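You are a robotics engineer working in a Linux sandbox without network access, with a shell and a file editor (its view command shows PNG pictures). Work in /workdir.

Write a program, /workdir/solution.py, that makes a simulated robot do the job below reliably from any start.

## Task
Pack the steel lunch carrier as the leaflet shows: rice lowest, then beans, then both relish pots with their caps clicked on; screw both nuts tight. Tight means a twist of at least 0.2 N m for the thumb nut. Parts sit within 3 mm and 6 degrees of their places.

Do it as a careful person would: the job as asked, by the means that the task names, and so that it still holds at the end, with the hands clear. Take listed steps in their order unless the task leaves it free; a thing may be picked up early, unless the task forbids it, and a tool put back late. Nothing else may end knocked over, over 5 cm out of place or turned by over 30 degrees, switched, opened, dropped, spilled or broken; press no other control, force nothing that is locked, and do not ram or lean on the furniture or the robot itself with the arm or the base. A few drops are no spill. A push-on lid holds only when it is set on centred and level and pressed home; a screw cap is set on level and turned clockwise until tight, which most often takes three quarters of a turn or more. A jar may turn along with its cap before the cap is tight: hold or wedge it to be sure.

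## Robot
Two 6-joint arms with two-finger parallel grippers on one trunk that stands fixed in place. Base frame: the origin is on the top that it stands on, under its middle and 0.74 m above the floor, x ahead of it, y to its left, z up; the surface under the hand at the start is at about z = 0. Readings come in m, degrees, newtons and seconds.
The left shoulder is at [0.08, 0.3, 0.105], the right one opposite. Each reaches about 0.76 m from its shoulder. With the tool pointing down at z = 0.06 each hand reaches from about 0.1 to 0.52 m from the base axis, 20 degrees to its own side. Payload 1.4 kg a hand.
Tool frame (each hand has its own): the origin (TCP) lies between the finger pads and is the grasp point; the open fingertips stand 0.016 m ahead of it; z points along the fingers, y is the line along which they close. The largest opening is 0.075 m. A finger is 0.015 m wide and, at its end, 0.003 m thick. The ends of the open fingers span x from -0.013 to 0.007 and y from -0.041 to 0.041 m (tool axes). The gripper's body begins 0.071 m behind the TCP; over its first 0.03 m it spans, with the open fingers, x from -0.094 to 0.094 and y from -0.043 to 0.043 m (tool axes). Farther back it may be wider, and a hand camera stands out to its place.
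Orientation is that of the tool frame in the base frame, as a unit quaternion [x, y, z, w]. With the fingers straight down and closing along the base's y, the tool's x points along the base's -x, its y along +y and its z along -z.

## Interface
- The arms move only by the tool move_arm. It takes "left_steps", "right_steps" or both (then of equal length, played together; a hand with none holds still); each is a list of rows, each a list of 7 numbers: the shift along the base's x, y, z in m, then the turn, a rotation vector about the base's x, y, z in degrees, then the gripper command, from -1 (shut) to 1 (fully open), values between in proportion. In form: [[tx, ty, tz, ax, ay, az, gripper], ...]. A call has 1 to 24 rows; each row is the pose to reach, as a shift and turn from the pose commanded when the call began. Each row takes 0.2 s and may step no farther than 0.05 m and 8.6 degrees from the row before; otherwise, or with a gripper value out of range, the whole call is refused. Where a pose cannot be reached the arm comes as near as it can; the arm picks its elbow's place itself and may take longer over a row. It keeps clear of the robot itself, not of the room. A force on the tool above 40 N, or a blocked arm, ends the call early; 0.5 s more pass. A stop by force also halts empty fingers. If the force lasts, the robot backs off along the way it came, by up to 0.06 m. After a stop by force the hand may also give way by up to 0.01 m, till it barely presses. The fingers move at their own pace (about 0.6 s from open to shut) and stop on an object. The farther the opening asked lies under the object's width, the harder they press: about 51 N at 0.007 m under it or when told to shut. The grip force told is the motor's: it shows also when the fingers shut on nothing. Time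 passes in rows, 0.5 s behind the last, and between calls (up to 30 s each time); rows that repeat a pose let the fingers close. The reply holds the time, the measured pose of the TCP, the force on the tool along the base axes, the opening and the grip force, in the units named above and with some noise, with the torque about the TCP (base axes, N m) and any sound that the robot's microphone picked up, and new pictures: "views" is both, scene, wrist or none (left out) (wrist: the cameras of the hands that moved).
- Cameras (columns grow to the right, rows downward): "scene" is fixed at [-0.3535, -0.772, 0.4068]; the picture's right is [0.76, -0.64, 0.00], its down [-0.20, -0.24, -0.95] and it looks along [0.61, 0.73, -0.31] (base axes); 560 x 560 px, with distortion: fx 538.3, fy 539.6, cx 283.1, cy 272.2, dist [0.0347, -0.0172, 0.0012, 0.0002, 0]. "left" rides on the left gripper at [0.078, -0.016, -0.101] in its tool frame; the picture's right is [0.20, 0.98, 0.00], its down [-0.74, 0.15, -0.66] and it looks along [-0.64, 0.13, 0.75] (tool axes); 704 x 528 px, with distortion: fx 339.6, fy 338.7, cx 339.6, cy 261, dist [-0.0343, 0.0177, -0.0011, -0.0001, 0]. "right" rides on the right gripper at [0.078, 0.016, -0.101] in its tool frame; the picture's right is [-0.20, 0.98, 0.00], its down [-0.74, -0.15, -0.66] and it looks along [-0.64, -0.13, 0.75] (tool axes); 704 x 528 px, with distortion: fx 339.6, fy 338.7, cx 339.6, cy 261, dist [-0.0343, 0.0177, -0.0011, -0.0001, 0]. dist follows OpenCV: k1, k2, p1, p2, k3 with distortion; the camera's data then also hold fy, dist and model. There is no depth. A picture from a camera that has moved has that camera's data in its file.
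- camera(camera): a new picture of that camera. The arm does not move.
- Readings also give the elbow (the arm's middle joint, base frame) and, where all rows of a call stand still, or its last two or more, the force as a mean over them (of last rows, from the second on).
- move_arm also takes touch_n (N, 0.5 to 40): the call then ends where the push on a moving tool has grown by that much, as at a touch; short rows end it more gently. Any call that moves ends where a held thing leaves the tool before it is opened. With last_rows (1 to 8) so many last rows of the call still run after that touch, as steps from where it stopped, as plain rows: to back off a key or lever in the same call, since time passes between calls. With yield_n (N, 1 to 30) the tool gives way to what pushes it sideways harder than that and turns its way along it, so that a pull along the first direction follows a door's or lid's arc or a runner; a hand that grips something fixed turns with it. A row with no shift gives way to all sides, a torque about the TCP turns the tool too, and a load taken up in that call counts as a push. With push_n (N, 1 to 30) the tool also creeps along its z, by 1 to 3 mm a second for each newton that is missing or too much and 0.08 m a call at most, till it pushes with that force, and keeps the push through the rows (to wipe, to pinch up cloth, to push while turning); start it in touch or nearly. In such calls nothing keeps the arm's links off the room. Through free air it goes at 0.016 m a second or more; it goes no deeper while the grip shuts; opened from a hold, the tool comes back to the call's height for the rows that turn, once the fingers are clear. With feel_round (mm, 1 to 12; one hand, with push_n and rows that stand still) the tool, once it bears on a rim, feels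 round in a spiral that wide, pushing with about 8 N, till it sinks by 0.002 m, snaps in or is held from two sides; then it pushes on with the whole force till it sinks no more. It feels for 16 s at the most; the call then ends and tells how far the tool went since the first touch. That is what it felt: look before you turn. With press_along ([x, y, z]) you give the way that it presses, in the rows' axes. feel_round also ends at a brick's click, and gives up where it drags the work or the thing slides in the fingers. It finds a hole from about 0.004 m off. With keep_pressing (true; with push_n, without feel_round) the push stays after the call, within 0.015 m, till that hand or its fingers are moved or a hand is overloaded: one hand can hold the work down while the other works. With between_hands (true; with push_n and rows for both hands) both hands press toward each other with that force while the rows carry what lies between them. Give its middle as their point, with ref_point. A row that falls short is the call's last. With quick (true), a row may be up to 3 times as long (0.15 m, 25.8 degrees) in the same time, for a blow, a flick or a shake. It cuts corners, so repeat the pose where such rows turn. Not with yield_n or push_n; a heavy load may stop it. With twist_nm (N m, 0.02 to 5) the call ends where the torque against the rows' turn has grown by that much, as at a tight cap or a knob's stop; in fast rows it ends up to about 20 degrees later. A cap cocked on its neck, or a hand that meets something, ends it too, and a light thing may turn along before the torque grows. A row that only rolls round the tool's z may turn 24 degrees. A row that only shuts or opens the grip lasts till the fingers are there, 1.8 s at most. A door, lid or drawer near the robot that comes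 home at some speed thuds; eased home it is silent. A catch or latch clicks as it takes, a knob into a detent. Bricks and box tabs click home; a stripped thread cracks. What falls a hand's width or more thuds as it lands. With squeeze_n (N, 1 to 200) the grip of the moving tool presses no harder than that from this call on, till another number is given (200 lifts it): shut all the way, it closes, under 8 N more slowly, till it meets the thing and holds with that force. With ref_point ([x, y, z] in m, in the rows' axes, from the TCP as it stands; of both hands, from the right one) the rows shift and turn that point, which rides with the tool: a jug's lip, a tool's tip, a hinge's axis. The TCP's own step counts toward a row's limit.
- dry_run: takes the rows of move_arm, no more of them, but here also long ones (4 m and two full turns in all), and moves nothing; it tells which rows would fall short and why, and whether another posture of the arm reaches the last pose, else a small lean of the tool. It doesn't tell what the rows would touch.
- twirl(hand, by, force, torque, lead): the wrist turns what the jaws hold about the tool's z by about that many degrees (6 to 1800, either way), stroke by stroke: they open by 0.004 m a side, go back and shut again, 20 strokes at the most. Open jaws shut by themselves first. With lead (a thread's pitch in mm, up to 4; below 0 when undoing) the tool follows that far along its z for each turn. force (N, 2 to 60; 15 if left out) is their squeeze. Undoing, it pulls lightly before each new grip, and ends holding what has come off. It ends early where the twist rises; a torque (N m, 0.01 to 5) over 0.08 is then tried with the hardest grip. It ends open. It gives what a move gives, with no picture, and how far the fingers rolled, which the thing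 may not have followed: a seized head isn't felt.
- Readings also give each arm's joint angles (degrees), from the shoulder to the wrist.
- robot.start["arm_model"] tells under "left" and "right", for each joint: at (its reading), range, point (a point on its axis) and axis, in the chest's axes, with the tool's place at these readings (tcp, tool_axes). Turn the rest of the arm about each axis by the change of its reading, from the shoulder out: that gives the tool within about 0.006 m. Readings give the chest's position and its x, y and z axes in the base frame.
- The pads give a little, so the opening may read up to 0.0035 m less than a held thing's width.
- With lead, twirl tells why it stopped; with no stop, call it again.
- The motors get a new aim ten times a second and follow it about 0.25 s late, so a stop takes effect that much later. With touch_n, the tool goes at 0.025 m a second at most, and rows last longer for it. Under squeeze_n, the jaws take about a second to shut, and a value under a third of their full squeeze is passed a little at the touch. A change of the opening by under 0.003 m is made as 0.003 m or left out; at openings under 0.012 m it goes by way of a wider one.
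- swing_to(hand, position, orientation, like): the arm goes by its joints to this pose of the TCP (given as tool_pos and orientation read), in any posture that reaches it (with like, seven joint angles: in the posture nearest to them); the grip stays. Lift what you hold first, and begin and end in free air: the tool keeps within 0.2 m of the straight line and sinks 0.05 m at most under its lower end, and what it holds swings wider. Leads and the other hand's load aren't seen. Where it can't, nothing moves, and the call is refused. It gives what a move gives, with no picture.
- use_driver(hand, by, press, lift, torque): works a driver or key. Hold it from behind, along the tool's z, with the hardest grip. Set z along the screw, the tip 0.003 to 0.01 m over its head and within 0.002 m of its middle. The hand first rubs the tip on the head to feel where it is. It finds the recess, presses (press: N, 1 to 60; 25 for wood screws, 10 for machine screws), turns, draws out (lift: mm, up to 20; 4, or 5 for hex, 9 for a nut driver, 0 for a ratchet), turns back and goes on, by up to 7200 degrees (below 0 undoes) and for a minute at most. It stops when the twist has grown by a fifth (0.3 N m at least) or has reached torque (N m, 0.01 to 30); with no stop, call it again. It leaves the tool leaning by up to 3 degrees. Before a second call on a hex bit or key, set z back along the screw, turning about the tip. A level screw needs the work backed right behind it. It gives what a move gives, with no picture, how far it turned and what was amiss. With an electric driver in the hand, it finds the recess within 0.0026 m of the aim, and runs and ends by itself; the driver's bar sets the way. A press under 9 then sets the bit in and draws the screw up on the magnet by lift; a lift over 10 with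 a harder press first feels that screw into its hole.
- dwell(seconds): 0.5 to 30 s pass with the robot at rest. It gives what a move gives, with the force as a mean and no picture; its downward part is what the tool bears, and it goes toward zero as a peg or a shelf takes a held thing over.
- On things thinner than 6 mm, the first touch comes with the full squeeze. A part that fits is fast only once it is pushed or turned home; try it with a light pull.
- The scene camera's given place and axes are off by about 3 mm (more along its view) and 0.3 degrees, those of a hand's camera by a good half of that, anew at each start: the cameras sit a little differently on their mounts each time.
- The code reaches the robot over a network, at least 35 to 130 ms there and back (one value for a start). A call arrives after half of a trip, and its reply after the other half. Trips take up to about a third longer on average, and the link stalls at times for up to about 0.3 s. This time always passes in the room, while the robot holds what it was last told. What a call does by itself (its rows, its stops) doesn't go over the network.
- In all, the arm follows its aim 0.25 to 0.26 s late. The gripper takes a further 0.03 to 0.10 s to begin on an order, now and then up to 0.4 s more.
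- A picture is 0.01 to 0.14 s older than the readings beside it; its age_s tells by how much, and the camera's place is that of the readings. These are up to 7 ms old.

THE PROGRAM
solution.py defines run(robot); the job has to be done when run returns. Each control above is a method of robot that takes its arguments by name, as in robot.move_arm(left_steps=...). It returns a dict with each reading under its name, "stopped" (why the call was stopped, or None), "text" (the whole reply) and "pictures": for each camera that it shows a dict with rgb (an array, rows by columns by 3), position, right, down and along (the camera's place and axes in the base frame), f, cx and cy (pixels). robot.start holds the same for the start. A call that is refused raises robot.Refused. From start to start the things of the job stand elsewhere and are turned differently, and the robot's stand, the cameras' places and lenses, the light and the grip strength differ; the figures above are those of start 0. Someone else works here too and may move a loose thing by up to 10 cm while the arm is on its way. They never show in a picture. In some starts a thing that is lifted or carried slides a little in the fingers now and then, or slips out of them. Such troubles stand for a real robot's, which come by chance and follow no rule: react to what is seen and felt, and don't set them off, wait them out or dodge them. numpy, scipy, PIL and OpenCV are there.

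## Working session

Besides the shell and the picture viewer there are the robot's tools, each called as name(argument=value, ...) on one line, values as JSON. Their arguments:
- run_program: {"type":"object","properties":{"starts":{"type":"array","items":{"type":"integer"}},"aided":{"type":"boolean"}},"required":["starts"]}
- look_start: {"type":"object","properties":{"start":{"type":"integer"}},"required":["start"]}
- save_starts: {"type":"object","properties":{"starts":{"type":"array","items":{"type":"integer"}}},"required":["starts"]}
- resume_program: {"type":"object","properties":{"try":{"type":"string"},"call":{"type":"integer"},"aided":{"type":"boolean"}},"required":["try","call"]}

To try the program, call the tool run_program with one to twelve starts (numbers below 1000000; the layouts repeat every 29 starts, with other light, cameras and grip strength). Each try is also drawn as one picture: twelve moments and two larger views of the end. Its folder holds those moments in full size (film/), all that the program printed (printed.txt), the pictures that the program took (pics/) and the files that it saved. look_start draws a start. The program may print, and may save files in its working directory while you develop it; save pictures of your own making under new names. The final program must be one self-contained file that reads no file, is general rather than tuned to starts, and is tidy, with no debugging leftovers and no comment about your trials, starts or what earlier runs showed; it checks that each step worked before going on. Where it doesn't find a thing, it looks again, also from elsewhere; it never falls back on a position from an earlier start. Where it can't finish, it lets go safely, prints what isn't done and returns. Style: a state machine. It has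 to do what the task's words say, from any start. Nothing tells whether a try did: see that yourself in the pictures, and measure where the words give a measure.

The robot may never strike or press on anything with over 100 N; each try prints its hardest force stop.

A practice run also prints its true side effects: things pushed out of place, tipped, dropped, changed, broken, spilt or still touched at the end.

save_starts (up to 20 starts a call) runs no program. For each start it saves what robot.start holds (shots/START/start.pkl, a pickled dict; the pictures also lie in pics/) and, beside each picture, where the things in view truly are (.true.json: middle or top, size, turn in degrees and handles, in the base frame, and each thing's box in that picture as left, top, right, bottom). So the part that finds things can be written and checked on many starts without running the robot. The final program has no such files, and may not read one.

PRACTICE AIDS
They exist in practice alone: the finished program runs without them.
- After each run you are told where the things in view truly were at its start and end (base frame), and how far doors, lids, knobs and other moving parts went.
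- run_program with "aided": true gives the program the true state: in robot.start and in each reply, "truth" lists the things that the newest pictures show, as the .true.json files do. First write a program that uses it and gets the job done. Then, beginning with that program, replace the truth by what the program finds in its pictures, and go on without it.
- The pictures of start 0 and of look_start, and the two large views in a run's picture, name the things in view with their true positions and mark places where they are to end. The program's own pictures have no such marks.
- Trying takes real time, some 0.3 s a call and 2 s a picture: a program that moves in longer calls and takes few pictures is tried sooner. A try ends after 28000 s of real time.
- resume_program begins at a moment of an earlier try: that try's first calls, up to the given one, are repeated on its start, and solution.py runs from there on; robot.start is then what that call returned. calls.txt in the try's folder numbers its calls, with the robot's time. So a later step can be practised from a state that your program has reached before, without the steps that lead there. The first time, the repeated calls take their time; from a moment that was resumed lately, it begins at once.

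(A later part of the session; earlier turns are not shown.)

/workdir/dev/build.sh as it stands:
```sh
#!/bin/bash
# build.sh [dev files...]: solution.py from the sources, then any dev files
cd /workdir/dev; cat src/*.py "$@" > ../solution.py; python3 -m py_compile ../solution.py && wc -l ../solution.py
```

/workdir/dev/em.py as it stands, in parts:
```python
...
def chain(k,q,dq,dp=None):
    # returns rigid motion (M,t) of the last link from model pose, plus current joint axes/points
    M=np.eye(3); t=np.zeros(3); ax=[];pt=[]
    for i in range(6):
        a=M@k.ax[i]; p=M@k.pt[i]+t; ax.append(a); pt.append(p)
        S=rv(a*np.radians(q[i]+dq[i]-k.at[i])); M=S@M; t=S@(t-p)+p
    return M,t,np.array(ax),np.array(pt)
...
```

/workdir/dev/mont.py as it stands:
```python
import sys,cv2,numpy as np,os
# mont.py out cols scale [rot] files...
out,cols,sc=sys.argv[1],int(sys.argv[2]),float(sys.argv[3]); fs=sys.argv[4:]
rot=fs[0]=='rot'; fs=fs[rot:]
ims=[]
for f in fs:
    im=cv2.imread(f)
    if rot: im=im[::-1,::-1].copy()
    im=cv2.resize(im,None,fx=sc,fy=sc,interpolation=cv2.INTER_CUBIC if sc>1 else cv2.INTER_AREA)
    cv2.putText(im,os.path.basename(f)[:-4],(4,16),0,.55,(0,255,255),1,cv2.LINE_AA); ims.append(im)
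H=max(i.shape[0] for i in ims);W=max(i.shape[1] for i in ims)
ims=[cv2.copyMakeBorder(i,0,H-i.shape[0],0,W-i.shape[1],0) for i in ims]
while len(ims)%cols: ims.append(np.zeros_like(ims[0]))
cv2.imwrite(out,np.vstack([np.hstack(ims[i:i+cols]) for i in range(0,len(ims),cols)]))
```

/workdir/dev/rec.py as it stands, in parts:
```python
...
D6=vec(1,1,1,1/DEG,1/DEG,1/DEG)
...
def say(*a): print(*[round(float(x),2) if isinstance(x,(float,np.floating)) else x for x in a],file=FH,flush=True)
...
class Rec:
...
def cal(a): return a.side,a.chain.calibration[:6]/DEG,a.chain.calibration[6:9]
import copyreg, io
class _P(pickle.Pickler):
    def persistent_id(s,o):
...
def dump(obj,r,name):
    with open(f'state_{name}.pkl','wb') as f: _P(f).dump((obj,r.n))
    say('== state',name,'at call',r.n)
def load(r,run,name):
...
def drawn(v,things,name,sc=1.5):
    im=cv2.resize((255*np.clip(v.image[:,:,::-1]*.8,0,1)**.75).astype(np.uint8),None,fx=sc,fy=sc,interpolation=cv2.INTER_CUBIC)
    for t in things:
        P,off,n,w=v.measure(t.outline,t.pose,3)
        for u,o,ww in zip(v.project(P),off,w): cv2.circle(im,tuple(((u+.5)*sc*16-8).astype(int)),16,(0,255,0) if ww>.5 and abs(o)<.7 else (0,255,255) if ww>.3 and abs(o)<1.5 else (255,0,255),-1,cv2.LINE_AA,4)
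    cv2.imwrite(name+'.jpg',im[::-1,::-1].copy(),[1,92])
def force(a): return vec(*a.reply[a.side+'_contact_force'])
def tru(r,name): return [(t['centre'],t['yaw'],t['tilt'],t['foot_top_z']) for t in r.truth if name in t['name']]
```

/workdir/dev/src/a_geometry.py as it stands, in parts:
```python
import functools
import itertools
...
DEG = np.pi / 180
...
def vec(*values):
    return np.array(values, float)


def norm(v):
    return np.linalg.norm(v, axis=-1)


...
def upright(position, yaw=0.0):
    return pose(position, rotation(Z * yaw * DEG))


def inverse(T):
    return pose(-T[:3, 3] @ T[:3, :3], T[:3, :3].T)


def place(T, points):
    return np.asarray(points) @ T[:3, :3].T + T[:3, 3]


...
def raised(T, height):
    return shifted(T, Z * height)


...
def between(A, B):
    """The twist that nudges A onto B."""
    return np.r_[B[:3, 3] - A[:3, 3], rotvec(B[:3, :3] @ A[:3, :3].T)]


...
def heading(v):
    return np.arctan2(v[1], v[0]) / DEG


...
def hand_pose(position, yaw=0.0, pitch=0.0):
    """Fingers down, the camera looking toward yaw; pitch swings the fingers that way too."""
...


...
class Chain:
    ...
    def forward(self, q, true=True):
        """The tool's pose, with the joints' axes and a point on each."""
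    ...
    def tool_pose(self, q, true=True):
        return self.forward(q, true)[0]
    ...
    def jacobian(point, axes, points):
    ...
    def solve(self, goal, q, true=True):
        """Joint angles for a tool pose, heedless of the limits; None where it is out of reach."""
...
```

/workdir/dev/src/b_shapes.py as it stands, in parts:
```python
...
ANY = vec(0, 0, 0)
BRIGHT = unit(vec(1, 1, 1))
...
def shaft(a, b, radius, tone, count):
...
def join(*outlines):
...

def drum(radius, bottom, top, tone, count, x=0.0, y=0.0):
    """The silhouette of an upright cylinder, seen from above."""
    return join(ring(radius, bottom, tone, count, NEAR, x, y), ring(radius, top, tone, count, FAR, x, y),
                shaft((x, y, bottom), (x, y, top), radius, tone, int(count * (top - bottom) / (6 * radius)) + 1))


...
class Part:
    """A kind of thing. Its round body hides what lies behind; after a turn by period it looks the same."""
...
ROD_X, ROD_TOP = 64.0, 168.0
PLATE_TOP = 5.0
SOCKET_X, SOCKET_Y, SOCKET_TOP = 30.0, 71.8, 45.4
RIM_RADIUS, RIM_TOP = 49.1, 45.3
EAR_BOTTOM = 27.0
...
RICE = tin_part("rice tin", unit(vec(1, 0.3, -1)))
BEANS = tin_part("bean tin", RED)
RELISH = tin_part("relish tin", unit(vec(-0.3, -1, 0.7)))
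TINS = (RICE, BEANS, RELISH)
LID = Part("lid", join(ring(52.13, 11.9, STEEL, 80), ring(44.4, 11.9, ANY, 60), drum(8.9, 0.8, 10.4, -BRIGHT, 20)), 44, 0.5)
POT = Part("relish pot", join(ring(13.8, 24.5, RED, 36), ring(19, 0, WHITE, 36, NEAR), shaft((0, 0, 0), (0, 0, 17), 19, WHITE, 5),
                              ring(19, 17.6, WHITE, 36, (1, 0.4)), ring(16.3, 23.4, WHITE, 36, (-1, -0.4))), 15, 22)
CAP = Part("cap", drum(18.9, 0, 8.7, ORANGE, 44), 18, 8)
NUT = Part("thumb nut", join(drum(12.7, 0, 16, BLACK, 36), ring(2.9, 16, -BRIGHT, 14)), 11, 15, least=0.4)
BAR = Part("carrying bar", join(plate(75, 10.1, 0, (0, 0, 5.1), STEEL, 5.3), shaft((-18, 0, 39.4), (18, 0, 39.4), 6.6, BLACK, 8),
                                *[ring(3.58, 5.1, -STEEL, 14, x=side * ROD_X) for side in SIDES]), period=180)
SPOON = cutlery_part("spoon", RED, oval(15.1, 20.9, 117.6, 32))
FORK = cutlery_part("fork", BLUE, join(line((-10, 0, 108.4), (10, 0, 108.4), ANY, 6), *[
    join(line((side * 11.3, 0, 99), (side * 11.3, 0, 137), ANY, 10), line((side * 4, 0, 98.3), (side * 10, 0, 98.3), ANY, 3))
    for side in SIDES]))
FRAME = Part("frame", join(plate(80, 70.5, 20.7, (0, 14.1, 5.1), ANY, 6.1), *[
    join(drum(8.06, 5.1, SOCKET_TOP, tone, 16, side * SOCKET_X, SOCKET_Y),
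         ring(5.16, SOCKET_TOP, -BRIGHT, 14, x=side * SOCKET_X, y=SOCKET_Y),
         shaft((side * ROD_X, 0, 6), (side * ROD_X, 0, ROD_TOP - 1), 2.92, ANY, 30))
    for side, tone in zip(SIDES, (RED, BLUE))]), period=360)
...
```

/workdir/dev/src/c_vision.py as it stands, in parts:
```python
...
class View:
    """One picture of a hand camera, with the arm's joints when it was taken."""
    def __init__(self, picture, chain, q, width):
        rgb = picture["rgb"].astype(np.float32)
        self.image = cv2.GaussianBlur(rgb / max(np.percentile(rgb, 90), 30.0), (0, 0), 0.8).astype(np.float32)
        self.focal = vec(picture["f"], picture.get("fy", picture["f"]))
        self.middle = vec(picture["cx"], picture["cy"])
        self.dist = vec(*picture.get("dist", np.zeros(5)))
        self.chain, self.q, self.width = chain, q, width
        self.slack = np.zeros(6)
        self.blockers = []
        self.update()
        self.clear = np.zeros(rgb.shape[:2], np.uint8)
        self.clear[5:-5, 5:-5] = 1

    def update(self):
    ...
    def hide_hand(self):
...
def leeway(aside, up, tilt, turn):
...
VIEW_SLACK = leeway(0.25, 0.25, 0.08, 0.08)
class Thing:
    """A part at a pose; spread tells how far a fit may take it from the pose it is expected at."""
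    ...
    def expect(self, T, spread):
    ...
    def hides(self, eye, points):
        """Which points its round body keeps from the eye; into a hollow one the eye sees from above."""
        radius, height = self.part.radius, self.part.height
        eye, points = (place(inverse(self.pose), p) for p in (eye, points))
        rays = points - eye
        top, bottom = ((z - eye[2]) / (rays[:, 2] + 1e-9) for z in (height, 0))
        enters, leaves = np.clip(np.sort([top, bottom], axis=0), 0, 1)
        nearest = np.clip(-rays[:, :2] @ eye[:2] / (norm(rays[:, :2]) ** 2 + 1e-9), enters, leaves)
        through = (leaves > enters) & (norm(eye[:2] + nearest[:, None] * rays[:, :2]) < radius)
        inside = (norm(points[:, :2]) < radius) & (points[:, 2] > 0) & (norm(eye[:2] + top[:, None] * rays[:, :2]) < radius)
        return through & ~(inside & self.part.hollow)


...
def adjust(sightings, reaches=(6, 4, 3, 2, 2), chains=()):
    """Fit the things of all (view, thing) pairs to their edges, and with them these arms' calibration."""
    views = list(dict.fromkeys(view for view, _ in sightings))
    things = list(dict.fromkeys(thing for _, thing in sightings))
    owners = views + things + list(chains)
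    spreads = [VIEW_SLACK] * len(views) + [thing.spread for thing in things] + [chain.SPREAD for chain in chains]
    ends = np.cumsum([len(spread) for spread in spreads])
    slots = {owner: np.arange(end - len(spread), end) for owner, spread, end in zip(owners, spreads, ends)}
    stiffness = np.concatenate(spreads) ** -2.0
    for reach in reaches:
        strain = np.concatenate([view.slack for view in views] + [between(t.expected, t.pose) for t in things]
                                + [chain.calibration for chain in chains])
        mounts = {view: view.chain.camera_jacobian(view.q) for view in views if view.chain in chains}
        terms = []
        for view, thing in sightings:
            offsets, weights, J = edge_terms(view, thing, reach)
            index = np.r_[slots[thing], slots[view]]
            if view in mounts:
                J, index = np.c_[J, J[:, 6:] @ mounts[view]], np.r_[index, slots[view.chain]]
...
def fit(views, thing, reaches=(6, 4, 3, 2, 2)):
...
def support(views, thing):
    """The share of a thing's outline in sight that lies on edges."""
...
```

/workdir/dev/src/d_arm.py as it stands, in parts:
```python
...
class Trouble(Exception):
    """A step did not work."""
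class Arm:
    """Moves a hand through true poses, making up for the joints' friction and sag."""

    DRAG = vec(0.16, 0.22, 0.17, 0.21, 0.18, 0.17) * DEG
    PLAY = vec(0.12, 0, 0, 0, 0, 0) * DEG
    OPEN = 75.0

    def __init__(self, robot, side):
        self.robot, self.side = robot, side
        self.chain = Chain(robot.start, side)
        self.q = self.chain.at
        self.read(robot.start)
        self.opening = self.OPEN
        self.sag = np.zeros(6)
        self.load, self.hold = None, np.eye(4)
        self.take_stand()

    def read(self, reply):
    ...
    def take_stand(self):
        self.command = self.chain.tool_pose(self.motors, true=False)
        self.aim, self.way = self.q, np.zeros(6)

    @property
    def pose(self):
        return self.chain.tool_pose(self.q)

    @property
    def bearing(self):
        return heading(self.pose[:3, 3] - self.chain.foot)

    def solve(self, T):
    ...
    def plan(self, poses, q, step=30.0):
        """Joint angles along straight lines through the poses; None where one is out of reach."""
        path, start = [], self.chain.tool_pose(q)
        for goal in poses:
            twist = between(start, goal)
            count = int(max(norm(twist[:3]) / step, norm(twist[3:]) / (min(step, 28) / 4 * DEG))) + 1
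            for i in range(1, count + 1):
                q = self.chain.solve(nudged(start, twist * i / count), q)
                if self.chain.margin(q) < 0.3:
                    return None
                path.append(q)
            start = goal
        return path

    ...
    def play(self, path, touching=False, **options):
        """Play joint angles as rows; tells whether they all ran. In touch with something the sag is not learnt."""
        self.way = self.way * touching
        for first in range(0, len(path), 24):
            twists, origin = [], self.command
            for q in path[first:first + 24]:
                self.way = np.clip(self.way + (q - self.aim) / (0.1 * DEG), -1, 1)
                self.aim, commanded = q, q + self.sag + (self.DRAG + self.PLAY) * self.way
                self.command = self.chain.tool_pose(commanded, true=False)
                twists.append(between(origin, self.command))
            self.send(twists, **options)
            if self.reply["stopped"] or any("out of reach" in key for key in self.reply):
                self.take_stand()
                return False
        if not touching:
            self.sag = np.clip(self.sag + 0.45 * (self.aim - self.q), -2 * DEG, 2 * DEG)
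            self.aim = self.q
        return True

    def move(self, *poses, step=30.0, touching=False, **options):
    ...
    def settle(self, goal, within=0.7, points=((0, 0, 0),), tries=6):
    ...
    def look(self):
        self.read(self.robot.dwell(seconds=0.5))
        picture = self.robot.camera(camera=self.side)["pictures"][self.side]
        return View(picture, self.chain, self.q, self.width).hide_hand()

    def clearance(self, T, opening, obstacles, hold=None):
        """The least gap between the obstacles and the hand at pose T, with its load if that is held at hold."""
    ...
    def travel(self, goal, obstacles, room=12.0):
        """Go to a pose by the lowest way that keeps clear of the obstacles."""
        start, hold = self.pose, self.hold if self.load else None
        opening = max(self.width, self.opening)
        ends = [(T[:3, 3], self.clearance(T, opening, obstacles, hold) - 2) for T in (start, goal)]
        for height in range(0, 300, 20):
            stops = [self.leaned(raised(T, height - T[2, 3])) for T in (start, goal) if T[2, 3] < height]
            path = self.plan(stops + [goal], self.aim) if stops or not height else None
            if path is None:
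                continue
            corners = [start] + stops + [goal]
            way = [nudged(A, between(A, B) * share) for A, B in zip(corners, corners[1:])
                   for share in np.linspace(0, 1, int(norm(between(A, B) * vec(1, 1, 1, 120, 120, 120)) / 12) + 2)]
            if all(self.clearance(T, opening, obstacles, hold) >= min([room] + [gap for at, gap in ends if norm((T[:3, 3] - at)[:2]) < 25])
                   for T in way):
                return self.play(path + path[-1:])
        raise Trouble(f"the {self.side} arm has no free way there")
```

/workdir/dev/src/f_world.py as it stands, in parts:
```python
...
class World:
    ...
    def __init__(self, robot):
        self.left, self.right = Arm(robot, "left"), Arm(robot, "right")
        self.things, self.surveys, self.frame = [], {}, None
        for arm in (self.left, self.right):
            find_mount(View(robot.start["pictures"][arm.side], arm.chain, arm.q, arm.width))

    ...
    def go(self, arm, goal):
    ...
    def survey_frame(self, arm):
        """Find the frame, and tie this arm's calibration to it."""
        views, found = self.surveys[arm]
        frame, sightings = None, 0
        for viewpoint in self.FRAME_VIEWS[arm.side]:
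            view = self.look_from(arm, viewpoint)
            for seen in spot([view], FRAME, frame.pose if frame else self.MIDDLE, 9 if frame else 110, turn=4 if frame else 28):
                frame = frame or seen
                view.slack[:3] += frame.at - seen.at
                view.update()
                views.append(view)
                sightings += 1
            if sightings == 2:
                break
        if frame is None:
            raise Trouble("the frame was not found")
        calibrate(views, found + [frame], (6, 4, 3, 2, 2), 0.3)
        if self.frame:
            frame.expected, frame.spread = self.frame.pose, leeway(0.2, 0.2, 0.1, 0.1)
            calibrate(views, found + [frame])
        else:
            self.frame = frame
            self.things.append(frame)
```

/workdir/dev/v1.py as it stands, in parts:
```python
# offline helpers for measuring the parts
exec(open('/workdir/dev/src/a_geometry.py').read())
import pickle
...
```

```bash
cd /workdir/dev; python3 - <<'E'
s=open('src/d_arm.py').read()
s=s.replace('''    """Moves a hand through true poses, making up for the joints' friction and sag."""
''','''    """Moves a hand through true poses, making up for the joints' friction and give.

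    The trim is what the last picture showed the calibration to be off by, there. The joints are
    springs, so the hand exerts a force (to bear a load or to press) by being aimed beside its pose.
    """
''')
s=s.replace('''    OPEN = 75.0
''','''    STIFFNESS = vec(80, 80, 80, 10, 10, 10) * 1000
    OPEN = 75.0
''')
s=s.replace('''        self.sag = np.zeros(6)
        self.load''','''        self.sag, self.trim = np.zeros(6), np.eye(4)
        self.force, self.force_point = np.zeros(3), np.zeros(3)
        self.load''')
s=s.replace('''        self.aim, self.way = self.q, np.zeros(6)

    @property
    def pose(self):
        return self.chain.tool_pose(self.q)

    @property
    def bearing(self):
        return heading(self.pose[:3, 3] - self.chain.foot)
''','''        self.aim, self.way, self.lean = self.q, np.zeros(6), np.zeros(6)

    @property
    def pose(self):
        return self.trim @ self.chain.tool_pose(self.q)

    def give(self, q):
        """How far the joints must be aimed beside q for the hand to exert its force."""
        T, axes, points = self.chain.forward(q)
        return self.force @ self.chain.jacobian(place(T, self.force_point), axes, points)[:3] / self.STIFFNESS
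''')
s=s.replace('''        for goal in poses:
            twist = between(start, goal)''','''        for goal in (inverse(self.trim) @ T for T in poses):
            twist = between(start, goal)''')
s=s.replace('''                self.aim, commanded = q, q + self.sag + (self.DRAG + self.PLAY) * self.way
                self.command = self.chain.tool_pose(commanded, true=False)''','''                change = self.give(q) - self.lean
                self.aim, self.lean = q, self.lean + change / max(1, np.abs(change).max() / (1.2 * DEG))
                self.command = self.chain.tool_pose(q + self.sag + self.lean + (self.DRAG + self.PLAY) * self.way, true=False)''')
s=s.replace('''            self.sag = np.clip(self.sag + 0.45 * (self.aim - self.q), -2 * DEG, 2 * DEG)''','''            error = self.aim - self.q
            self.sag = np.clip(self.sag + error * np.interp(np.abs(error) / DEG, (0.15, 0.6), (0.4, 0.9)), -2 * DEG, 2 * DEG)''')
s=s.replace('''        return View(picture, self.chain, self.q, self.width).hide_hand()
''','''        view = View(picture, self.chain, self.q, self.width).hide_hand()
        view.slack = between(view.pose, self.trim @ view.pose)
        view.update()
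        return view
''')
s=s.replace('''        start, hold = self.pose, self.hold if self.load else None
''','''        self.trim = np.eye(4)
        start, hold = self.pose, self.hold if self.load else None
''')
s=s.replace("min(step, 28) / 4 * DEG","min(step, 24) / 4 * DEG")
open('src/d_arm.py','w').write(s)
s=open('src/c_vision.py').read()
s=s.replace("        self.slack = np.zeros(6)\n        self.blockers","        self.slack, self.spread = np.zeros(6), VIEW_SLACK\n        self.blockers")
s=s.replace("[VIEW_SLACK] * len(views) + [thing.spread for thing in things] +","[owner.spread for owner in views + things] +")
open('src/c_vision.py','w').write(s)
E
cat > src/g_hands.py <<'E'


# ---------------------------------------------------------------- taking and setting by sight

def pinch(point, yaw, pitch, floor):
    """The hand that pinches a part at point, with its fingertips at the height floor."""
    return hand_pose(point, yaw, pitch) @ pose((0, 0, (point[2] - floor - 16.5) / np.cos(pitch * DEG)))


@dataclass
class Grip:
    """How a part is held: hand poses to choose from, the opening before and range when held, squeeze and weight."""

    poses: list
    opening: float
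    widths: tuple
    squeeze: float = 200.0
    weight: float = 0.0


def wall_grip(weight):
    poses = [pinch(place(upright((0, 0, 41), turn), -Y * RIM_RADIUS), turn, pitch, 36) for pitch in (28, 34) for turn in (12, 6, 20, 30)]
    return Grip(poses, 18, (0.5, 5), weight=weight)


def round_grip(height, floor, pitches, *rest):
    return Grip([pinch(Z * height, 0, pitch, floor) for pitch in pitches], *rest)


GRIPS = {RICE: wall_grip(2.5), BEANS: wall_grip(2.5), RELISH: wall_grip(1.2),
         LID: round_grip(6.5, 2.5, (10, 20), 32, (13, 20), 200, 0.5)}
LOCAL = leeway(1.5, 1.5, 0.5, 0.3)


class Hands(World):
    def sight(self, arm, *things):
        """Look, fit these things and the hand's load, and trim the arm to what shows."""
        view = self.look(arm)
        view.spread = LOCAL
        if arm.load:
            self.see_load(arm, view)
        for thing in things:
            thing.expect(thing.pose, leeway(2, 0.1, 0.05, 1))
        if things:
            adjust([(view, thing) for thing in things], (12, 9, 6, 4, 3, 2, 2))
            arm.trim = view.tool @ inverse(arm.chain.tool_pose(view.q))
        if arm.load:
            arm.load.pose = view.tool @ arm.hold
        return view

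    def see_load(self, arm, view):
        arm.load.expect(view.tool @ arm.hold, leeway(3, 3, 4, 4))
        quality = fit([view], arm.load, (12, 9, 6, 4, 3, 2, 2))
        arm.hold = inverse(view.tool) @ arm.load.pose
        say('   load', quality, between(arm.load.expected, arm.load.pose) * D6, arm.width)

    def take(self, arm, thing, hand):
        grip = GRIPS[thing.part]
        arm.opening = grip.opening
        self.go(arm, raised(thing.pose @ hand, 30))
        view = self.sight(arm, thing)
        say('pre', support([view], thing), between(thing.expected, thing.pose) * D6, view.slack * D6); drawn(view, [thing], f'p{arm.robot.n}')
        goal = thing.pose @ hand
        arm.move(raised(goal, 12), goal, step=12)
        arm.settle(goal, 1.0)
        arm.grip(0, squeeze_n=grip.squeeze)
        say('shut', arm.width, between(goal, arm.pose) * D6)
        arm.load, arm.hold = thing, inverse(arm.pose) @ thing.pose
        arm.force, arm.force_point = Z * grip.weight, place(arm.hold, Z * 15)
        arm.move(raised(goal, 30), step=10)
        say('lifted', between(raised(goal, 30), arm.pose) * D6, arm.sag / DEG)
        self.sight(arm)

    def let_go(self, arm):
        arm.force = np.zeros(3)
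        arm.play([arm.q] * 3, touching=True)
        say('unloaded', between(arm.load.pose, arm.pose @ arm.hold) * D6)
        arm.grip(GRIPS[arm.load.part].opening)
        arm.load = None
E
cat > x6.py <<'E'
def tin_step(r,W,part,z):
    L,R=W.left,W.right; tin=next(t for t in W.things if t.part is part); G=GRIPS[part].poses[0]; F=W.frame
    W.take(L,tin,G); top=ROD_TOP-EAR_BOTTOM
    def at(h): return raised(F.pose,h)@inverse(L.hold)
    def ears(h): return L.miss(at(h),place(L.hold,[(-64,0,27),(64,0,27)])).ravel()
    W.go(L,at(ROD_TOP+15)); say('high',ears(ROD_TOP+15),L.sag/DEG); 
    for h in (top+20,top+8):
        L.move(at(h)); say('h',h,ears(h),L.sag/DEG); v=W.sight(L,F); say(' frame',support([v],F),between(F.expected,F.pose)*D6,v.slack*D6,ears(h)); drawn(v,[F,tin],f'p{r.n}')
    for i in range(2): L.move(at(top+3)); say('set',ears(top+3),L.sag/DEG)
    L.move(at(top-8),step=3,touching=True); say('in',ears(top-8),force(L)); v=W.sight(L); drawn(v,[F,tin],f'p{r.n}')
    if max(ears(top-8)[[2,5]])>4: return
    for h in np.linspace(top-8,z+6,4)[1:]: L.move(at(h),step=12,touching=True); say('down',h,ears(h),force(L))
    L.move(at(z-3),step=4,touching=True); say('rest',ears(z),force(L)); tin.pose=L.pose@L.hold
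    W.let_go(L); P=L.pose; L.move(raised(P,30),step=10); v=W.sight(L,tin); say('after',support([v],tin),tin.at,between(F.pose,tin.pose)*D6,tru(r,'tin'),tru(r,'frame')); drawn(v,[F,tin],f'p{r.n}')
def lid_step(r,W,tin):
    L=W.left; F=W.frame; lid=min((t for t in W.things if t.part is LID and t.at[1]>50),key=lambda t:t.at[1]); G=GRIPS[LID].poses[0]
    lid.pose=upright(lid.at,-15); W.take(L,lid,G)
    def at(h): return tin.pose@upright((0,0,h),80)@inverse(L.hold)
    def miss(h): return between(tin.pose@upright((0,0,h),80),L.pose@L.hold)*D6
    W.go(L,at(60)); v=W.sight(L,tin,F); say('over',miss(60),support([v],tin),support([v],F),v.slack*D6); drawn(v,[F,tin,lid],f'p{r.n}')
    for h in (48,48): L.move(at(h)); say(h,miss(h))
    for h in (40,34,30): L.move(at(h),step=3,touching=True); say(h,miss(h),force(L))
    lid.pose=L.pose@L.hold; W.let_go(L); L.move(raised(L.pose,30),step=10); lid.expect(lid.pose,leeway(3,3,3,1)); v=W.look(L); say('lid',fit([v],lid),between(tin.pose,lid.pose)*D6,tru(r,'lid')); drawn(v,[F,tin,lid],f'p{r.n}')
def run(robot):
    r=Rec(robot); W=load(r,'013','a'); W.__class__=Hands
    for t in W.things: t.outline=t.part.outline
    for a in (W.left,W.right): a.trim=np.eye(4); a.force=np.zeros(3); a.force_point=np.zeros(3); a.lean=np.zeros(6)
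    tin_step(r,W,RICE,5); dump(W,r,'b')
    lid_step(r,W,next(t for t in W.things if t.part is RICE)); dump(W,r,'c')
E
./build.sh rec.py x6.py
cat > last.sh <<'E'
#!/bin/bash
# last.sh [lines] : the newest run's log
cd /workdir; d=$(ls -d runs/* | tail -1); echo $d; tail -n ${1:-200} $d/log.txt | sed 's/  */ /g; s/\[ /[/g; s/np.float64//g' | cut -c1-${2:-240}
E
chmod +x last.sh
```

```text
1099 ../solution.py
```

resume_program(try="013_start3", call=33, aided=true)

```text
start 3: the program ran to its end; ended at 132 s after 54 calls; force stops 0; side effects: none; picture: runs/016_start3/film.png
truly, at the start (base frame, m): lunch carrier frame middle [0.196, -0.071, 0.084], turned -105.0 degrees; rice tin middle [0.205, 0.314, 0.031], turned 0.0 degrees; dished tin lid middle [0.363, 0.444, 0.015], turned 180.0 degrees; bean tin middle [0.205, 0.184, 0.031], turned 0.0 degrees; dished tin lid middle [0.363, 0.314, 0.015], turned 180.0 degrees; relish tin middle [0.205, 0.444, 0.031], turned 0.0 degrees; dished tin lid middle [0.363, 0.184, 0.015], turned 180.0 degrees; relish pot middle [0.163, -0.226, 0.02], turned 179.0 degrees; relish pot middle [0.162, -0.294, 0.02], turned 179.0 degrees; carrying bar middle [0.292, -0.273, 0.032], turned -91.0 degrees; red lunch spoon middle [0.321, -0.363, 0.078], turned -91.0 degrees; blue lunch fork middle [0.321, -0.413, 0.077], turned -91.0 degrees; relish pot cap middle [0.231, -0.227, 0.013], turned 179.0 degrees; thumb nut middle [0.161, -0.401, 0.016], turned 179.0 degrees; relish pot cap middle [0.23, -0.295, 0.013], turned 179.0 degrees; thumb nut middle [0.229, -0.402, 0.016], turned 179.0 degrees
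truly, at the end (base frame, m): lunch carrier frame middle [0.196, -0.071, 0.084], turned -105.0 degrees; rice tin middle [0.182, -0.067, 0.029], turned -105.0 degrees; dished tin lid middle [0.363, 0.444, 0.015], turned -180.0 degrees; bean tin middle [0.205, 0.184, 0.031], turned 0.0 degrees; dished tin lid middle [0.363, 0.314, 0.015], turned -180.0 degrees; relish tin middle [0.205, 0.444, 0.031], turned 0.0 degrees; dished tin lid middle [0.182, -0.067, 0.048], turned 170.0 degrees; relish pot middle [0.163, -0.226, 0.02], turned 179.0 degrees; relish pot middle [0.162, -0.294, 0.02], turned 179.0 degrees; carrying bar middle [0.292, -0.273, 0.032], turned -91.0 degrees; red lunch spoon middle [0.321, -0.363, 0.078], turned -91.0 degrees; blue lunch fork middle [0.321, -0.413, 0.077], turned -91.0 degrees; relish pot cap middle [0.231, -0.227, 0.013], turned 179.0 degrees; relish pot cap middle [0.23, -0.295, 0.013], turned 179.0 degrees; thumb nut middle [0.229, -0.402, 0.016], turned 179.0 degrees; small green board middle [0.247, -0.317, 0.019], turned -91.0 degrees
```

```bash
cd /workdir; dev/last.sh; d=$(ls -d runs/* | tail -1); python3 dev/mont.py /tmp/m.png 3 0.6 $(ls -v $d/p*.jpg | tail -n +2 | head -9)
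```

```text
runs/016_start3
pre 0.95 [-0.5 -0.14 0. -0. 0. -0.09] [0.28 0.08 -1.12 0.14 -0.29 -0. ]
shut 1.4 [0.76 0.91 -0.29 0.3 -0.09 -0.15]
lifted [-0.73 1.05 -1.92 0.23 0.51 -0.15] [-0.17 0.03 -0.1 0.06 -0.36 -0.05]
 load 0.86 [-1.02 -1.15 -0.38 -0.82 0.41 0.63] 1.4
high [-0.02 -1.3 -2.28 -0.08 -1.29 -1.78] [-0.12 0.03 -0.51 0.58 -0.14 -0.06]
h 161.0 [-0.03 -0.34 -0.31 -0.05 -0.33 -1.09] [-0.1 -0.41 0.05 0.13 -0.09 -0.05]
 load 0.81 [0.08 -0.01 -0.33 0.25 0.1 0.02] 1.4
 frame 0.7 [-0.34 0.18 0. 0. -0. -0.08] [0.19 -0.1 -0.41 0.03 0.18 0.02] [-0.18 -0.81 -1.48 -0.25 -0.79 -2.68]
h 149.0 [-0.48 1.36 0.3 -0.8 1.45 0.89] [-0.06 -0.01 -0.27 0.17 0.11 -0.01]
 load 0.74 [0.03 0.06 0.53 -0.07 -0.15 -0.05] 1.4
 frame 0.73 [-0.25 0.52 0. 0. -0. 0.32] [0.14 -0.29 -0.71 -0.01 0.33 -0.03] [-0.25 0.62 0.05 -1.27 0.89 0.6 ]
set [0.26 -0.68 0.93 0.19 -0.66 1.06] [-0.07 -0.05 -0.12 0.14 0.09 0.01]
set [0.04 -0.96 0.91 -0.14 -0.91 1.4 ] [-0.08 -0.04 -0.05 0.17 0.09 0.03]
in [0.34 -0.03 -0.27 0.27 -0.01 -0.47] [0.9 -2.1 -0.7]
 load 0.77 [0.42 0.33 0.68 0.1 -0.25 0.07] 1.4
down 92.33 [0.27 -0.3 0.88 0.59 -0.39 0.77] [0.6 -1.6 -0.9]
down 51.67 [0.48 -0.33 0.58 0.74 -0.4 1.13] [0.9 -0.1 -0.6]
down 11.0 [0.38 -0.31 0.61 0.47 -0.34 0.75] [0. -1.2 -1.7]
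rest [0.27 -0.28 0.88 0.68 -0.39 1.03] [0.7 -0.8 1.8]
unloaded [-0.45 0.33 -0.16 -0.08 0.08 -0.01]
after 0.8 [172.29 -64.66 5.99] [0.71 -0.57 5.96 -0.09 -0.1 -0.16] [([0.182, -0.066, 0.029], -105.0, 0, [0.006, 0.052]), ([0.363, 0.444, 0.015], -180.0, 0, [0.008, 0.021]), ([0.205, 0.184, 0.031], 0.0, 0, [0.008, 0.054]), ([0.363, 0.314, 0.0
== state b at call 64
pre 0.95 [-0.16 -0.91 -0. 0. 0. -0.01] [0.09 0.51 0.21 0.01 -0.07 0.04]
shut 16.2 [1.12 -0.53 0.43 -0.19 -0.12 -0.26]
lifted [-0.02 0.43 -0.71 -0.17 0.09 -0.26] [-0.11 -0.05 -0.12 0.12 -0.02 -0.03]
 load 0.9 [0.16 -0.89 0.23 -0.2 0.1 0. ] 16.2
 load 0.78 [-0.17 0.01 -0.16 -0.16 -0.92 0. ] 16.2
over [-0.11 1.4 1.37 -0.21 -0.93 -0.16] 0.63 0.62 [0.05 0.56 -0.88 0.26 0.18 0.08]
48 [0.65 0.83 1.17 -0.18 0.01 0.06]
48 [0.49 0.62 -1.08 0.5 -0.14 0.13]
40 [-0.08 -0.63 -0.73 0.05 -0.16 -0.02] [2.1 -3.9 1.7]
34 [-0.64 -0.99 0.35 -0.14 -0. -0.24] [-1.4 1.7 0.6]
30 [-0.65 -0.99 4.25 -0.14 -0. -0.19] [0.7 -2. 4.5]
unloaded [0.13 0.45 0.02 0.13 -0.04 -0.19]
lid 0.85 [0.01 -1.99 36.08 -0.09 0.31 79.8 ] [([0.363, 0.444, 0.015], -180.0, 0, [0.008, 0.021]), ([0.363, 0.314, 0.015], -180.0, 0, [0.008, 0.021]), ([0.182, -0.067, 0.048], 170.0, 0, [0.041, 0.054])]
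== state c at call 87
```

View /tmp/m.png

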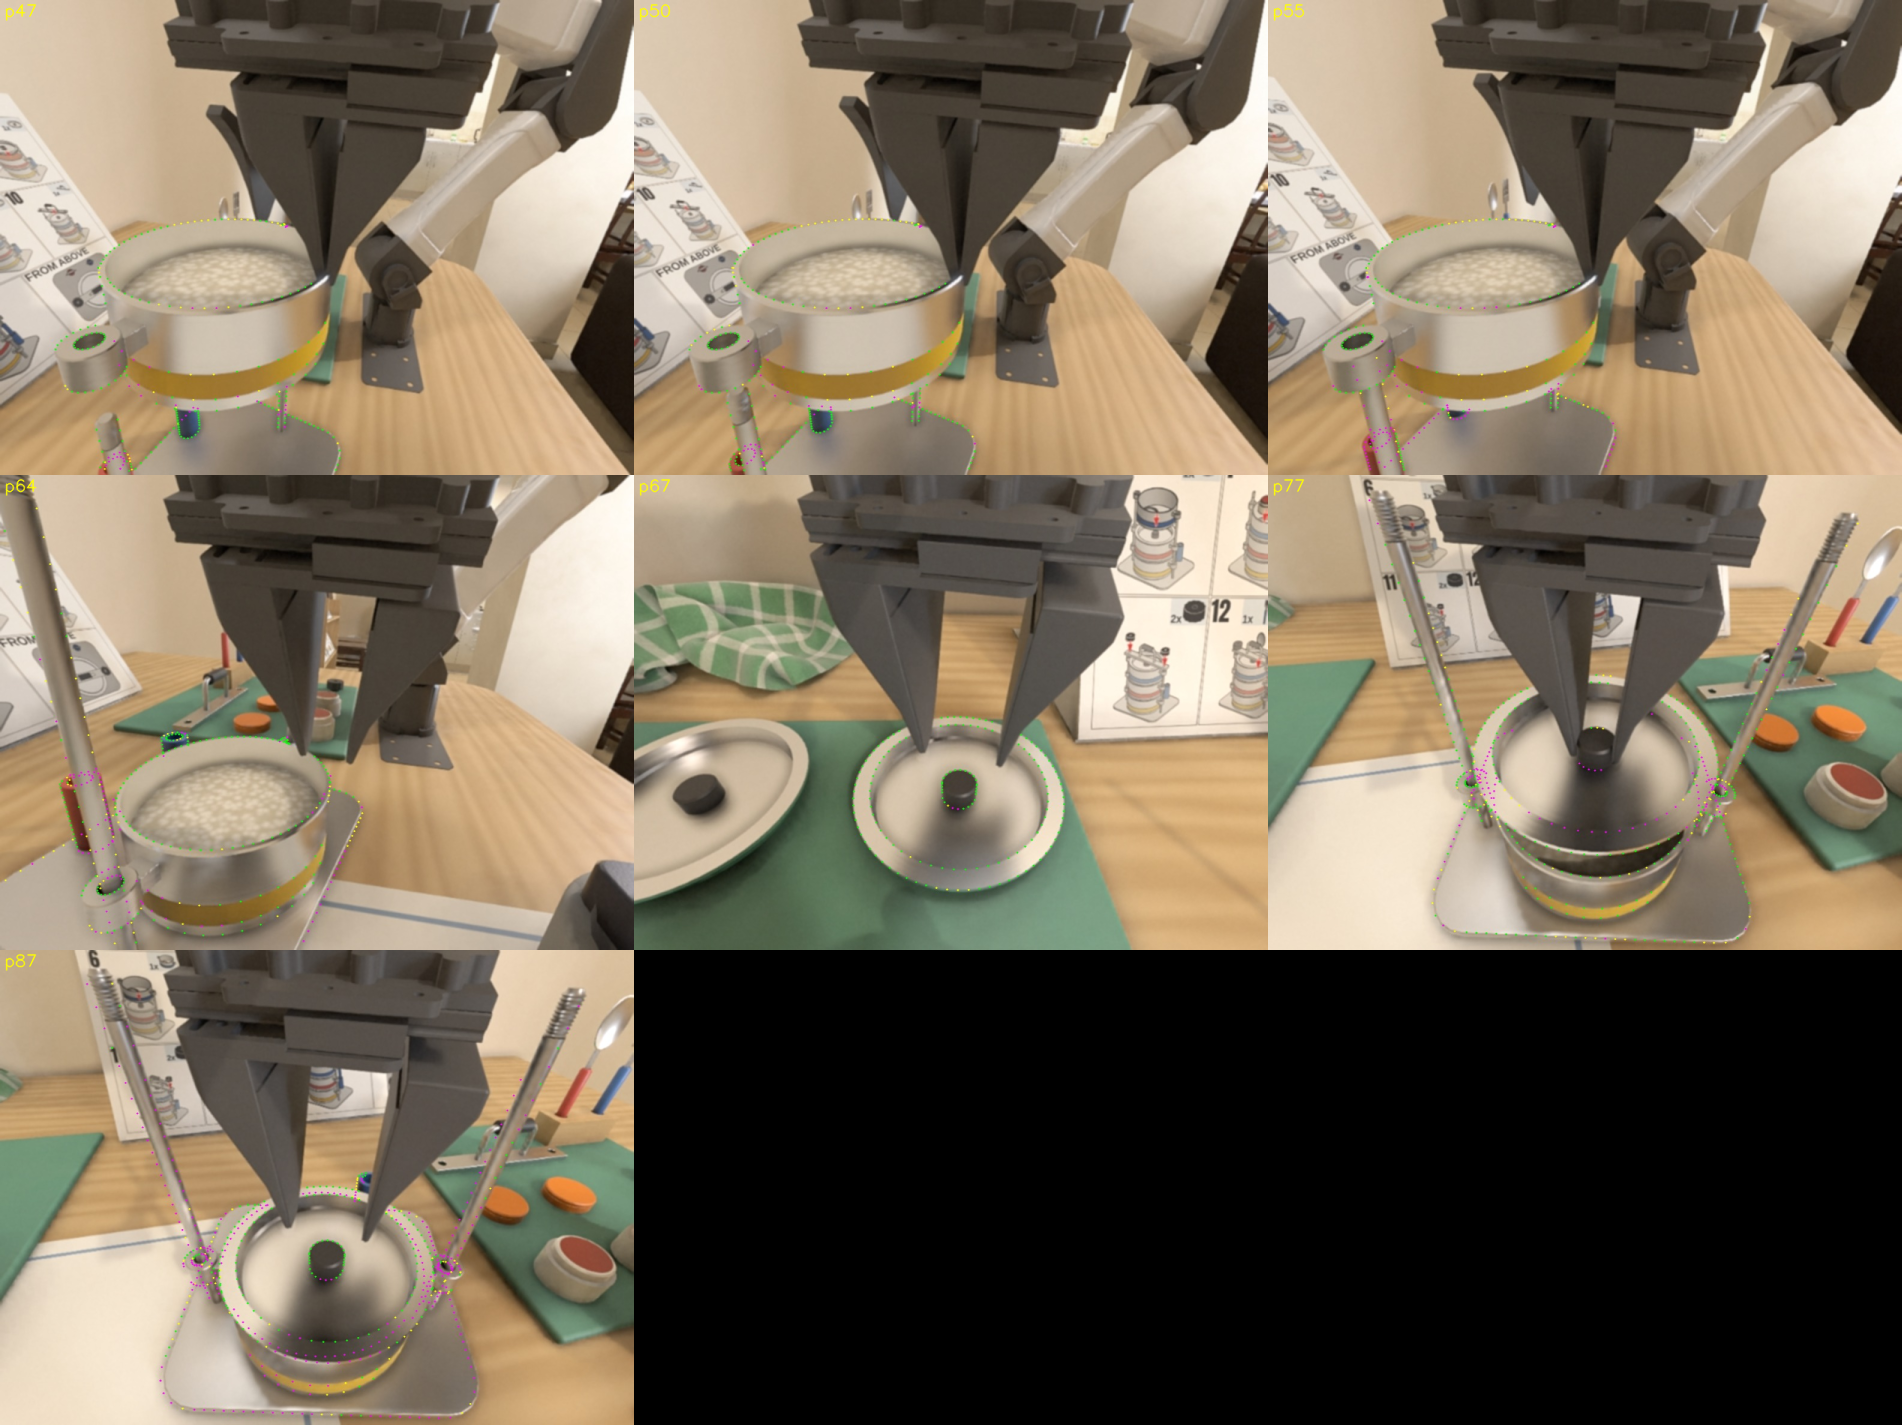

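```bash
cd /workdir/dev; python3 - <<'E'
s=open('src/b_shapes.py').read()
s=s.replace("PLATE_TOP = 5.0","PLATE_TOP = 6.0")
s=s.replace("-BRIGHT, 20)), 44, 0.5)","-BRIGHT, 20)),\n           51.3, 11.3, hollow=True)")
s=s.replace('''         shaft((side * ROD_X, 0, 6), (side * ROD_X, 0, ROD_TOP - 1), 2.92, ANY, 30))''','''         shaft((side * ROD_X, 0, 6), (side * ROD_X, 0, 126), 2.95, ANY, 20),
         shaft((side * ROD_X, 0, 126), (side * ROD_X, 0, 155), 2.95, ANY, 12),
         shaft((side * ROD_X, 0, 157), (side * ROD_X, 0, ROD_TOP - 1), 2.8, ANY, 4))''')
s=s.replace('''def drum(radius''','''def moved(outline, T):
    return np.c_[place(T, outline[:, :3]), outline[:, 3:6] @ T[:3, :3].T, outline[:, 6:9] @ T[:3, :3].T, outline[:, 9:]]


def drum(radius''')
open('src/b_shapes.py','w').write(s)
s=open('src/c_vision.py').read()
s=s.replace("inside = (norm(points[:, :2]) < radius) &","inside = (norm(points[:, :2]) < 0.9 * radius) &")
open('src/c_vision.py','w').write(s)
E
cat > src/g_hands.py <<'E'


# ---------------------------------------------------------------- taking and setting by sight

def pinch(point, yaw, pitch, floor):
    """The hand that pinches a part at point, with its fingertips at the height floor."""
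    return hand_pose(point, yaw, pitch) @ pose((0, 0, (point[2] - floor - 16.5) / np.cos(pitch * DEG)))


@dataclass
class Grip:
    """How a part is held: hand poses to choose from, the opening before and range when held, squeeze and weight."""

    poses: list
    opening: float
    widths: tuple
    squeeze: float = 200.0
    weight: float = 0.0


def wall_grip(weight):
    poses = [pinch(place(upright((0, 0, 41), turn), -Y * RIM_RADIUS), turn, pitch, 36) for pitch in (28, 34) for turn in (12, 6, 20, 30)]
    return Grip(poses, 18, (0.5, 5), weight=weight)


def middle_grip(height, floor, pitches, *rest):
    return Grip([pinch(Z * height, 0, pitch, floor) for pitch in pitches], *rest)


GRIPS = {RICE: wall_grip(2.5), BEANS: wall_grip(2.5), RELISH: wall_grip(1.2),
         LID: middle_grip(6.5, 2.5, (10, 20, 28), 30, (13, 20), 200, 0.5),
         POT: middle_grip(12, 6.5, (12, 20, 28), 47, (33, 40), 20, 0.3),
         CAP: middle_grip(5.5, 2, (12, 20, 28), 47, (33, 40), 15, 0.05),
         BAR: middle_grip(39.4, 27, (20, 28, 35), 28, (9, 16), 200, 0.9),
         NUT: middle_grip(9, 2.5, (22, 28, 34), 36, (21, 28), 200, 0.1),
         SPOON: middle_grip(117, 103, (15, 22, 30), 22, (1, 11), 200, 0.2),
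         FORK: middle_grip(117, 103, (15, 22, 30), 22, (0.5, 8), 200, 0.2)}
LOCAL = leeway(1.5, 1.5, 0.5, 0.3)


class Hands(World):
    def sight(self, arm, thing=None):
        """Look, fit the hand's load and this thing, and trim the arm to what shows."""
        view = self.look(arm)
        view.spread = LOCAL
        if arm.load:
            self.see_load(arm, view)
        if thing in self.packed:
            self.see_carrier(view)
        if thing and thing is not self.frame:
            thing.expect(thing.pose, leeway(0.7, 0.3, 0.2, 0.3) if thing in self.packed else leeway(3, 0.1, 0.05, 2))
            view.spread, pinned = (view.spread, thing not in self.packed)
            if pinned:
                fit([view], thing, (12, 9, 6, 4, 3, 2, 2))
            else:
                fit_alone(view, thing, (4, 3, 2, 2))
        arm.trim = view.tool @ inverse(arm.chain.tool_pose(view.q))
        if arm.load:
            arm.load.pose = view.tool @ arm.hold
        return view

    def see_carrier(self, view):
        outline = join(*[moved(thing.outline, inverse(self.frame.pose) @ thing.pose) for thing in self.packed])
        carrier = Thing(Part("carrier", outline), self.frame.pose, leeway(2, 0.05, 0.03, 1))
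        quality = fit([view], carrier, (12, 9, 6, 4, 3, 2, 2))
        for thing in self.packed:
            thing.pose = carrier.pose @ inverse(carrier.expected) @ thing.pose
        say('   carrier', quality, between(carrier.expected, carrier.pose) * D6, view.slack * D6)

    def see_load(self, arm, view):
        arm.load.expect(view.tool @ arm.hold, leeway(3, 3, 4, 4))
        quality = fit_alone(view, arm.load, (12, 9, 6, 4, 3, 2, 2))
        arm.hold = inverse(view.tool) @ arm.load.pose
        say('   load', quality, between(arm.load.expected, arm.load.pose) * D6, arm.width)

    def ease(self, arm, T, openings, obstacles, lift):
        """How comfortable a hand pose is for the joints, and how clear of obstacles."""
        q = arm.solve(T)
        margin = min(arm.chain.margin(q), 9)
        if margin > 0:
            gaps = [arm.clearance(raised(T, height), opening, obstacles) for height in (0, 25) for opening in openings]
            margin = min(margin, arm.margin(raised(T, lift)), 1.5 * min(gaps)) - abs(q[5]) / 2
        return margin

    def best_turn(self, arm, part, T, hand, obstacles, lift):
        """Of the turns that leave a part at pose T the same, the easiest for this hand pose."""
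        grip = GRIPS[part]
        poses = [T @ upright((0, 0, 0), turn) for turn in np.arange(0, 360, part.period or 10)]
        eases = [self.ease(arm, turned @ hand, (grip.opening, np.mean(grip.widths)), obstacles, lift) for turned in poses]
        return max(eases), poses[np.argmax(eases)]

    def choose_grip(self, arm, thing, goal, lift):
        obstacles, options = self.obstacles(thing), []
        for rank, hand in enumerate(GRIPS[thing.part].poses):
            (here, start), (there, _) = (self.best_turn(arm, thing.part, T, hand, obstacles, up) for T, up in ((thing.pose, 30), (goal, lift)))
            options.append((min(here, there) - 0.3 * rank, start, hand))
            if options[-1][0] > 7.5:
                break
        ease, thing.pose, hand = max(options, key=lambda option: option[0])
        say('grip', thing.part.name, [round(o[0], 1) for o in options], heading((thing.pose @ hand)[:3, 1]) - 90)
        return hand

    def take(self, arm, thing, goal, lift):
        grip = GRIPS[thing.part]
        arm.opening = grip.opening
        hand = self.choose_grip(arm, thing, goal, lift)
        self.go(arm, raised(thing.pose @ hand, 30))
        view = self.sight(arm, thing)
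        say('pre', support([view], thing), between(thing.expected, thing.pose) * D6, view.slack * D6); drawn(view, [thing], f'p{arm.robot.n}')
        goal = thing.pose @ hand
        arm.move(raised(goal, 12), goal, step=12)
        arm.settle(goal, 1.0)
        arm.grip(0, squeeze_n=grip.squeeze)
        say('shut', arm.width, arm.reply[arm.side + '_finger_force'], between(goal, arm.pose) * D6)
        arm.load, arm.hold = thing, inverse(arm.pose) @ thing.pose
        arm.force, arm.force_point = Z * grip.weight, place(arm.hold, Z * 15)
        arm.move(raised(goal, 30), step=10)
        say('lifted', between(raised(goal, 30), arm.pose) * D6, arm.sag / DEG)
        self.sight(arm)

    def let_go(self, arm):
        arm.force = np.zeros(3)
        arm.play([arm.q] * 3, touching=True)
        arm.load.pose = arm.pose @ arm.hold
        arm.grip(GRIPS[arm.load.part].opening)
        self.packed.append(arm.load)
        arm.load = None

    def set_down(self, arm, base, spot, entry, points=((0, 0, 0),), over=None):
        """Lower the load to a spot on base; entry is the height over it at which the load begins to fit in."""
        thing, over = arm.load, over or entry + 15
        turned = self.best_turn(arm, thing.part, base.pose @ spot, inverse(arm.hold), self.obstacles(thing), over)[1]
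        spot = inverse(base.pose) @ turned

        def hand(height):
            return raised(base.pose @ spot, height) @ inverse(arm.hold)

        def miss(height):
            return arm.miss(hand(height), place(arm.hold, points))

        self.go(arm, hand(over))
        if over > entry + 15:
            arm.move(hand(entry + 15))
        say('over', heading(arm.pose[:3, 1]) - 90, miss(entry + 15).ravel(), arm.sag / DEG)
        for attempt in range(4):
            if attempt:
                arm.move(hand(entry + 10), step=5, touching=True)
            view = self.sight(arm, base); drawn(view, [*self.packed, thing], f'p{arm.robot.n}')
            arm.move(hand(entry + 4))
            arm.settle(hand(entry + 4), 0.7, place(arm.hold, points), 3)
            say('set', miss(entry + 4).ravel())
            depth = max(entry - 9, -3)
            arm.move(hand(depth), step=3, touching=True)
            say('in', miss(max(depth, 0)).ravel(), force(arm))
            if miss(max(depth, 0))[:, 2].max() < 3 or entry < 6:
                break
        else:
            raise Trouble("does not go in")
        if depth > -3:
            if depth > 10:
                arm.move(hand(6), step=12, touching=True)
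            arm.move(hand(-3), step=3, touching=True)
            say('rest', miss(0).ravel(), force(arm))
        return hand

    def inspect(self, arm, thing, base):
        self.packed.remove(thing)
        arm.move(raised(arm.pose, 25), step=10)
        view = self.sight(arm, self.frame)
        thing.expect(thing.pose, leeway(3, 3, 3, 3))
        quality = fit_alone(view, thing, (9, 6, 4, 3, 2, 2))
        self.packed.append(thing)
        say('placed', thing.part.name, quality, between(np.eye(4), inverse(base.pose) @ thing.pose) * D6); drawn(view, self.packed, f'p{arm.robot.n}')
E
cat >> src/c_vision.py <<'E'


def fit_alone(view, thing, reaches):
    """Fit a thing to a view whose own pose is settled."""
    settled = copy.copy(view)
    settled.anchor, settled.spread = view.slack, VIEW_SLACK / 100
    return fit([settled], thing, reaches)
E
python3 - <<'E'
s=open('/workdir/dev/src/c_vision.py').read()
s=s.replace("self.slack, self.spread = np.zeros(6), VIEW_SLACK","self.slack, self.anchor, self.spread = np.zeros(6), np.zeros(6), VIEW_SLACK").replace("[view.slack for view in views]","[view.slack - view.anchor for view in views]")
open('/workdir/dev/src/c_vision.py','w').write(s)
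s=open('/workdir/dev/src/a_geometry.py').read().replace("import functools","import copy\nimport functools")
open('/workdir/dev/src/a_geometry.py','w').write(s)
s=open('/workdir/dev/src/f_world.py').read().replace("self.things, self.surveys, self.frame = [], {}, None","self.things, self.packed, self.surveys, self.frame = [], [], {}, None").replace("            self.things.append(frame)\n","            self.things.append(frame)\n            self.packed.append(frame)\n")
open('/workdir/dev/src/f_world.py','w').write(s)
E
cat > x7.py <<'E'
def loose(W,part): return min((t for t in W.things if t.part is part and t not in W.packed),key=lambda t:abs(t.at[1]))
def step(r,W,arm,part,base,spot,entry,points=((0,0,0),),over=None,key=None):
    t=loose(W,part); W.take(arm,t,base.pose@spot,over or entry+15); W.set_down(arm,base,spot,entry,points,over); W.let_go(arm); W.inspect(arm,t,base)
    say('TRUE',[x for x in tru(r,key or part.name) if abs(x[0][1]+.07)<.09]); return t
EARP=[(-64,0,27),(64,0,27)]
def run(robot):
    r=Rec(robot); W=load(r,'016','c'); L,R=W.left,W.right; F=W.frame
    for t in W.things: t.outline=t.part.outline
    W.packed=[F]+[t for t in W.things if t is not F and norm((t.at-F.at)[:2])<10]
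    for t in W.packed: t.pose=raised(F.pose,{FRAME:0,RICE:6,LID:41.5}[t.part])
    b=step(r,W,L,BEANS,F,pose((0,0,53)),141-53,EARP,183-53)
    step(r,W,L,LID,b,pose((0,0,35.5)),9)
    z=b.at[2]+47
    t=step(r,W,L,RELISH,F,pose((0,0,z)),141-z,EARP,183-z)
    W.go(L,hand_pose((230,200,170),-30,10)); dump(W,r,'d')
    for s in (-1,1): step(r,W,R,POT,t,pose((s*22.5,0,2)),4,over=50,key='pot')
    dump(W,r,'e')
E
./build.sh rec.py x7.py
```

```text
1197 ../solution.py
```

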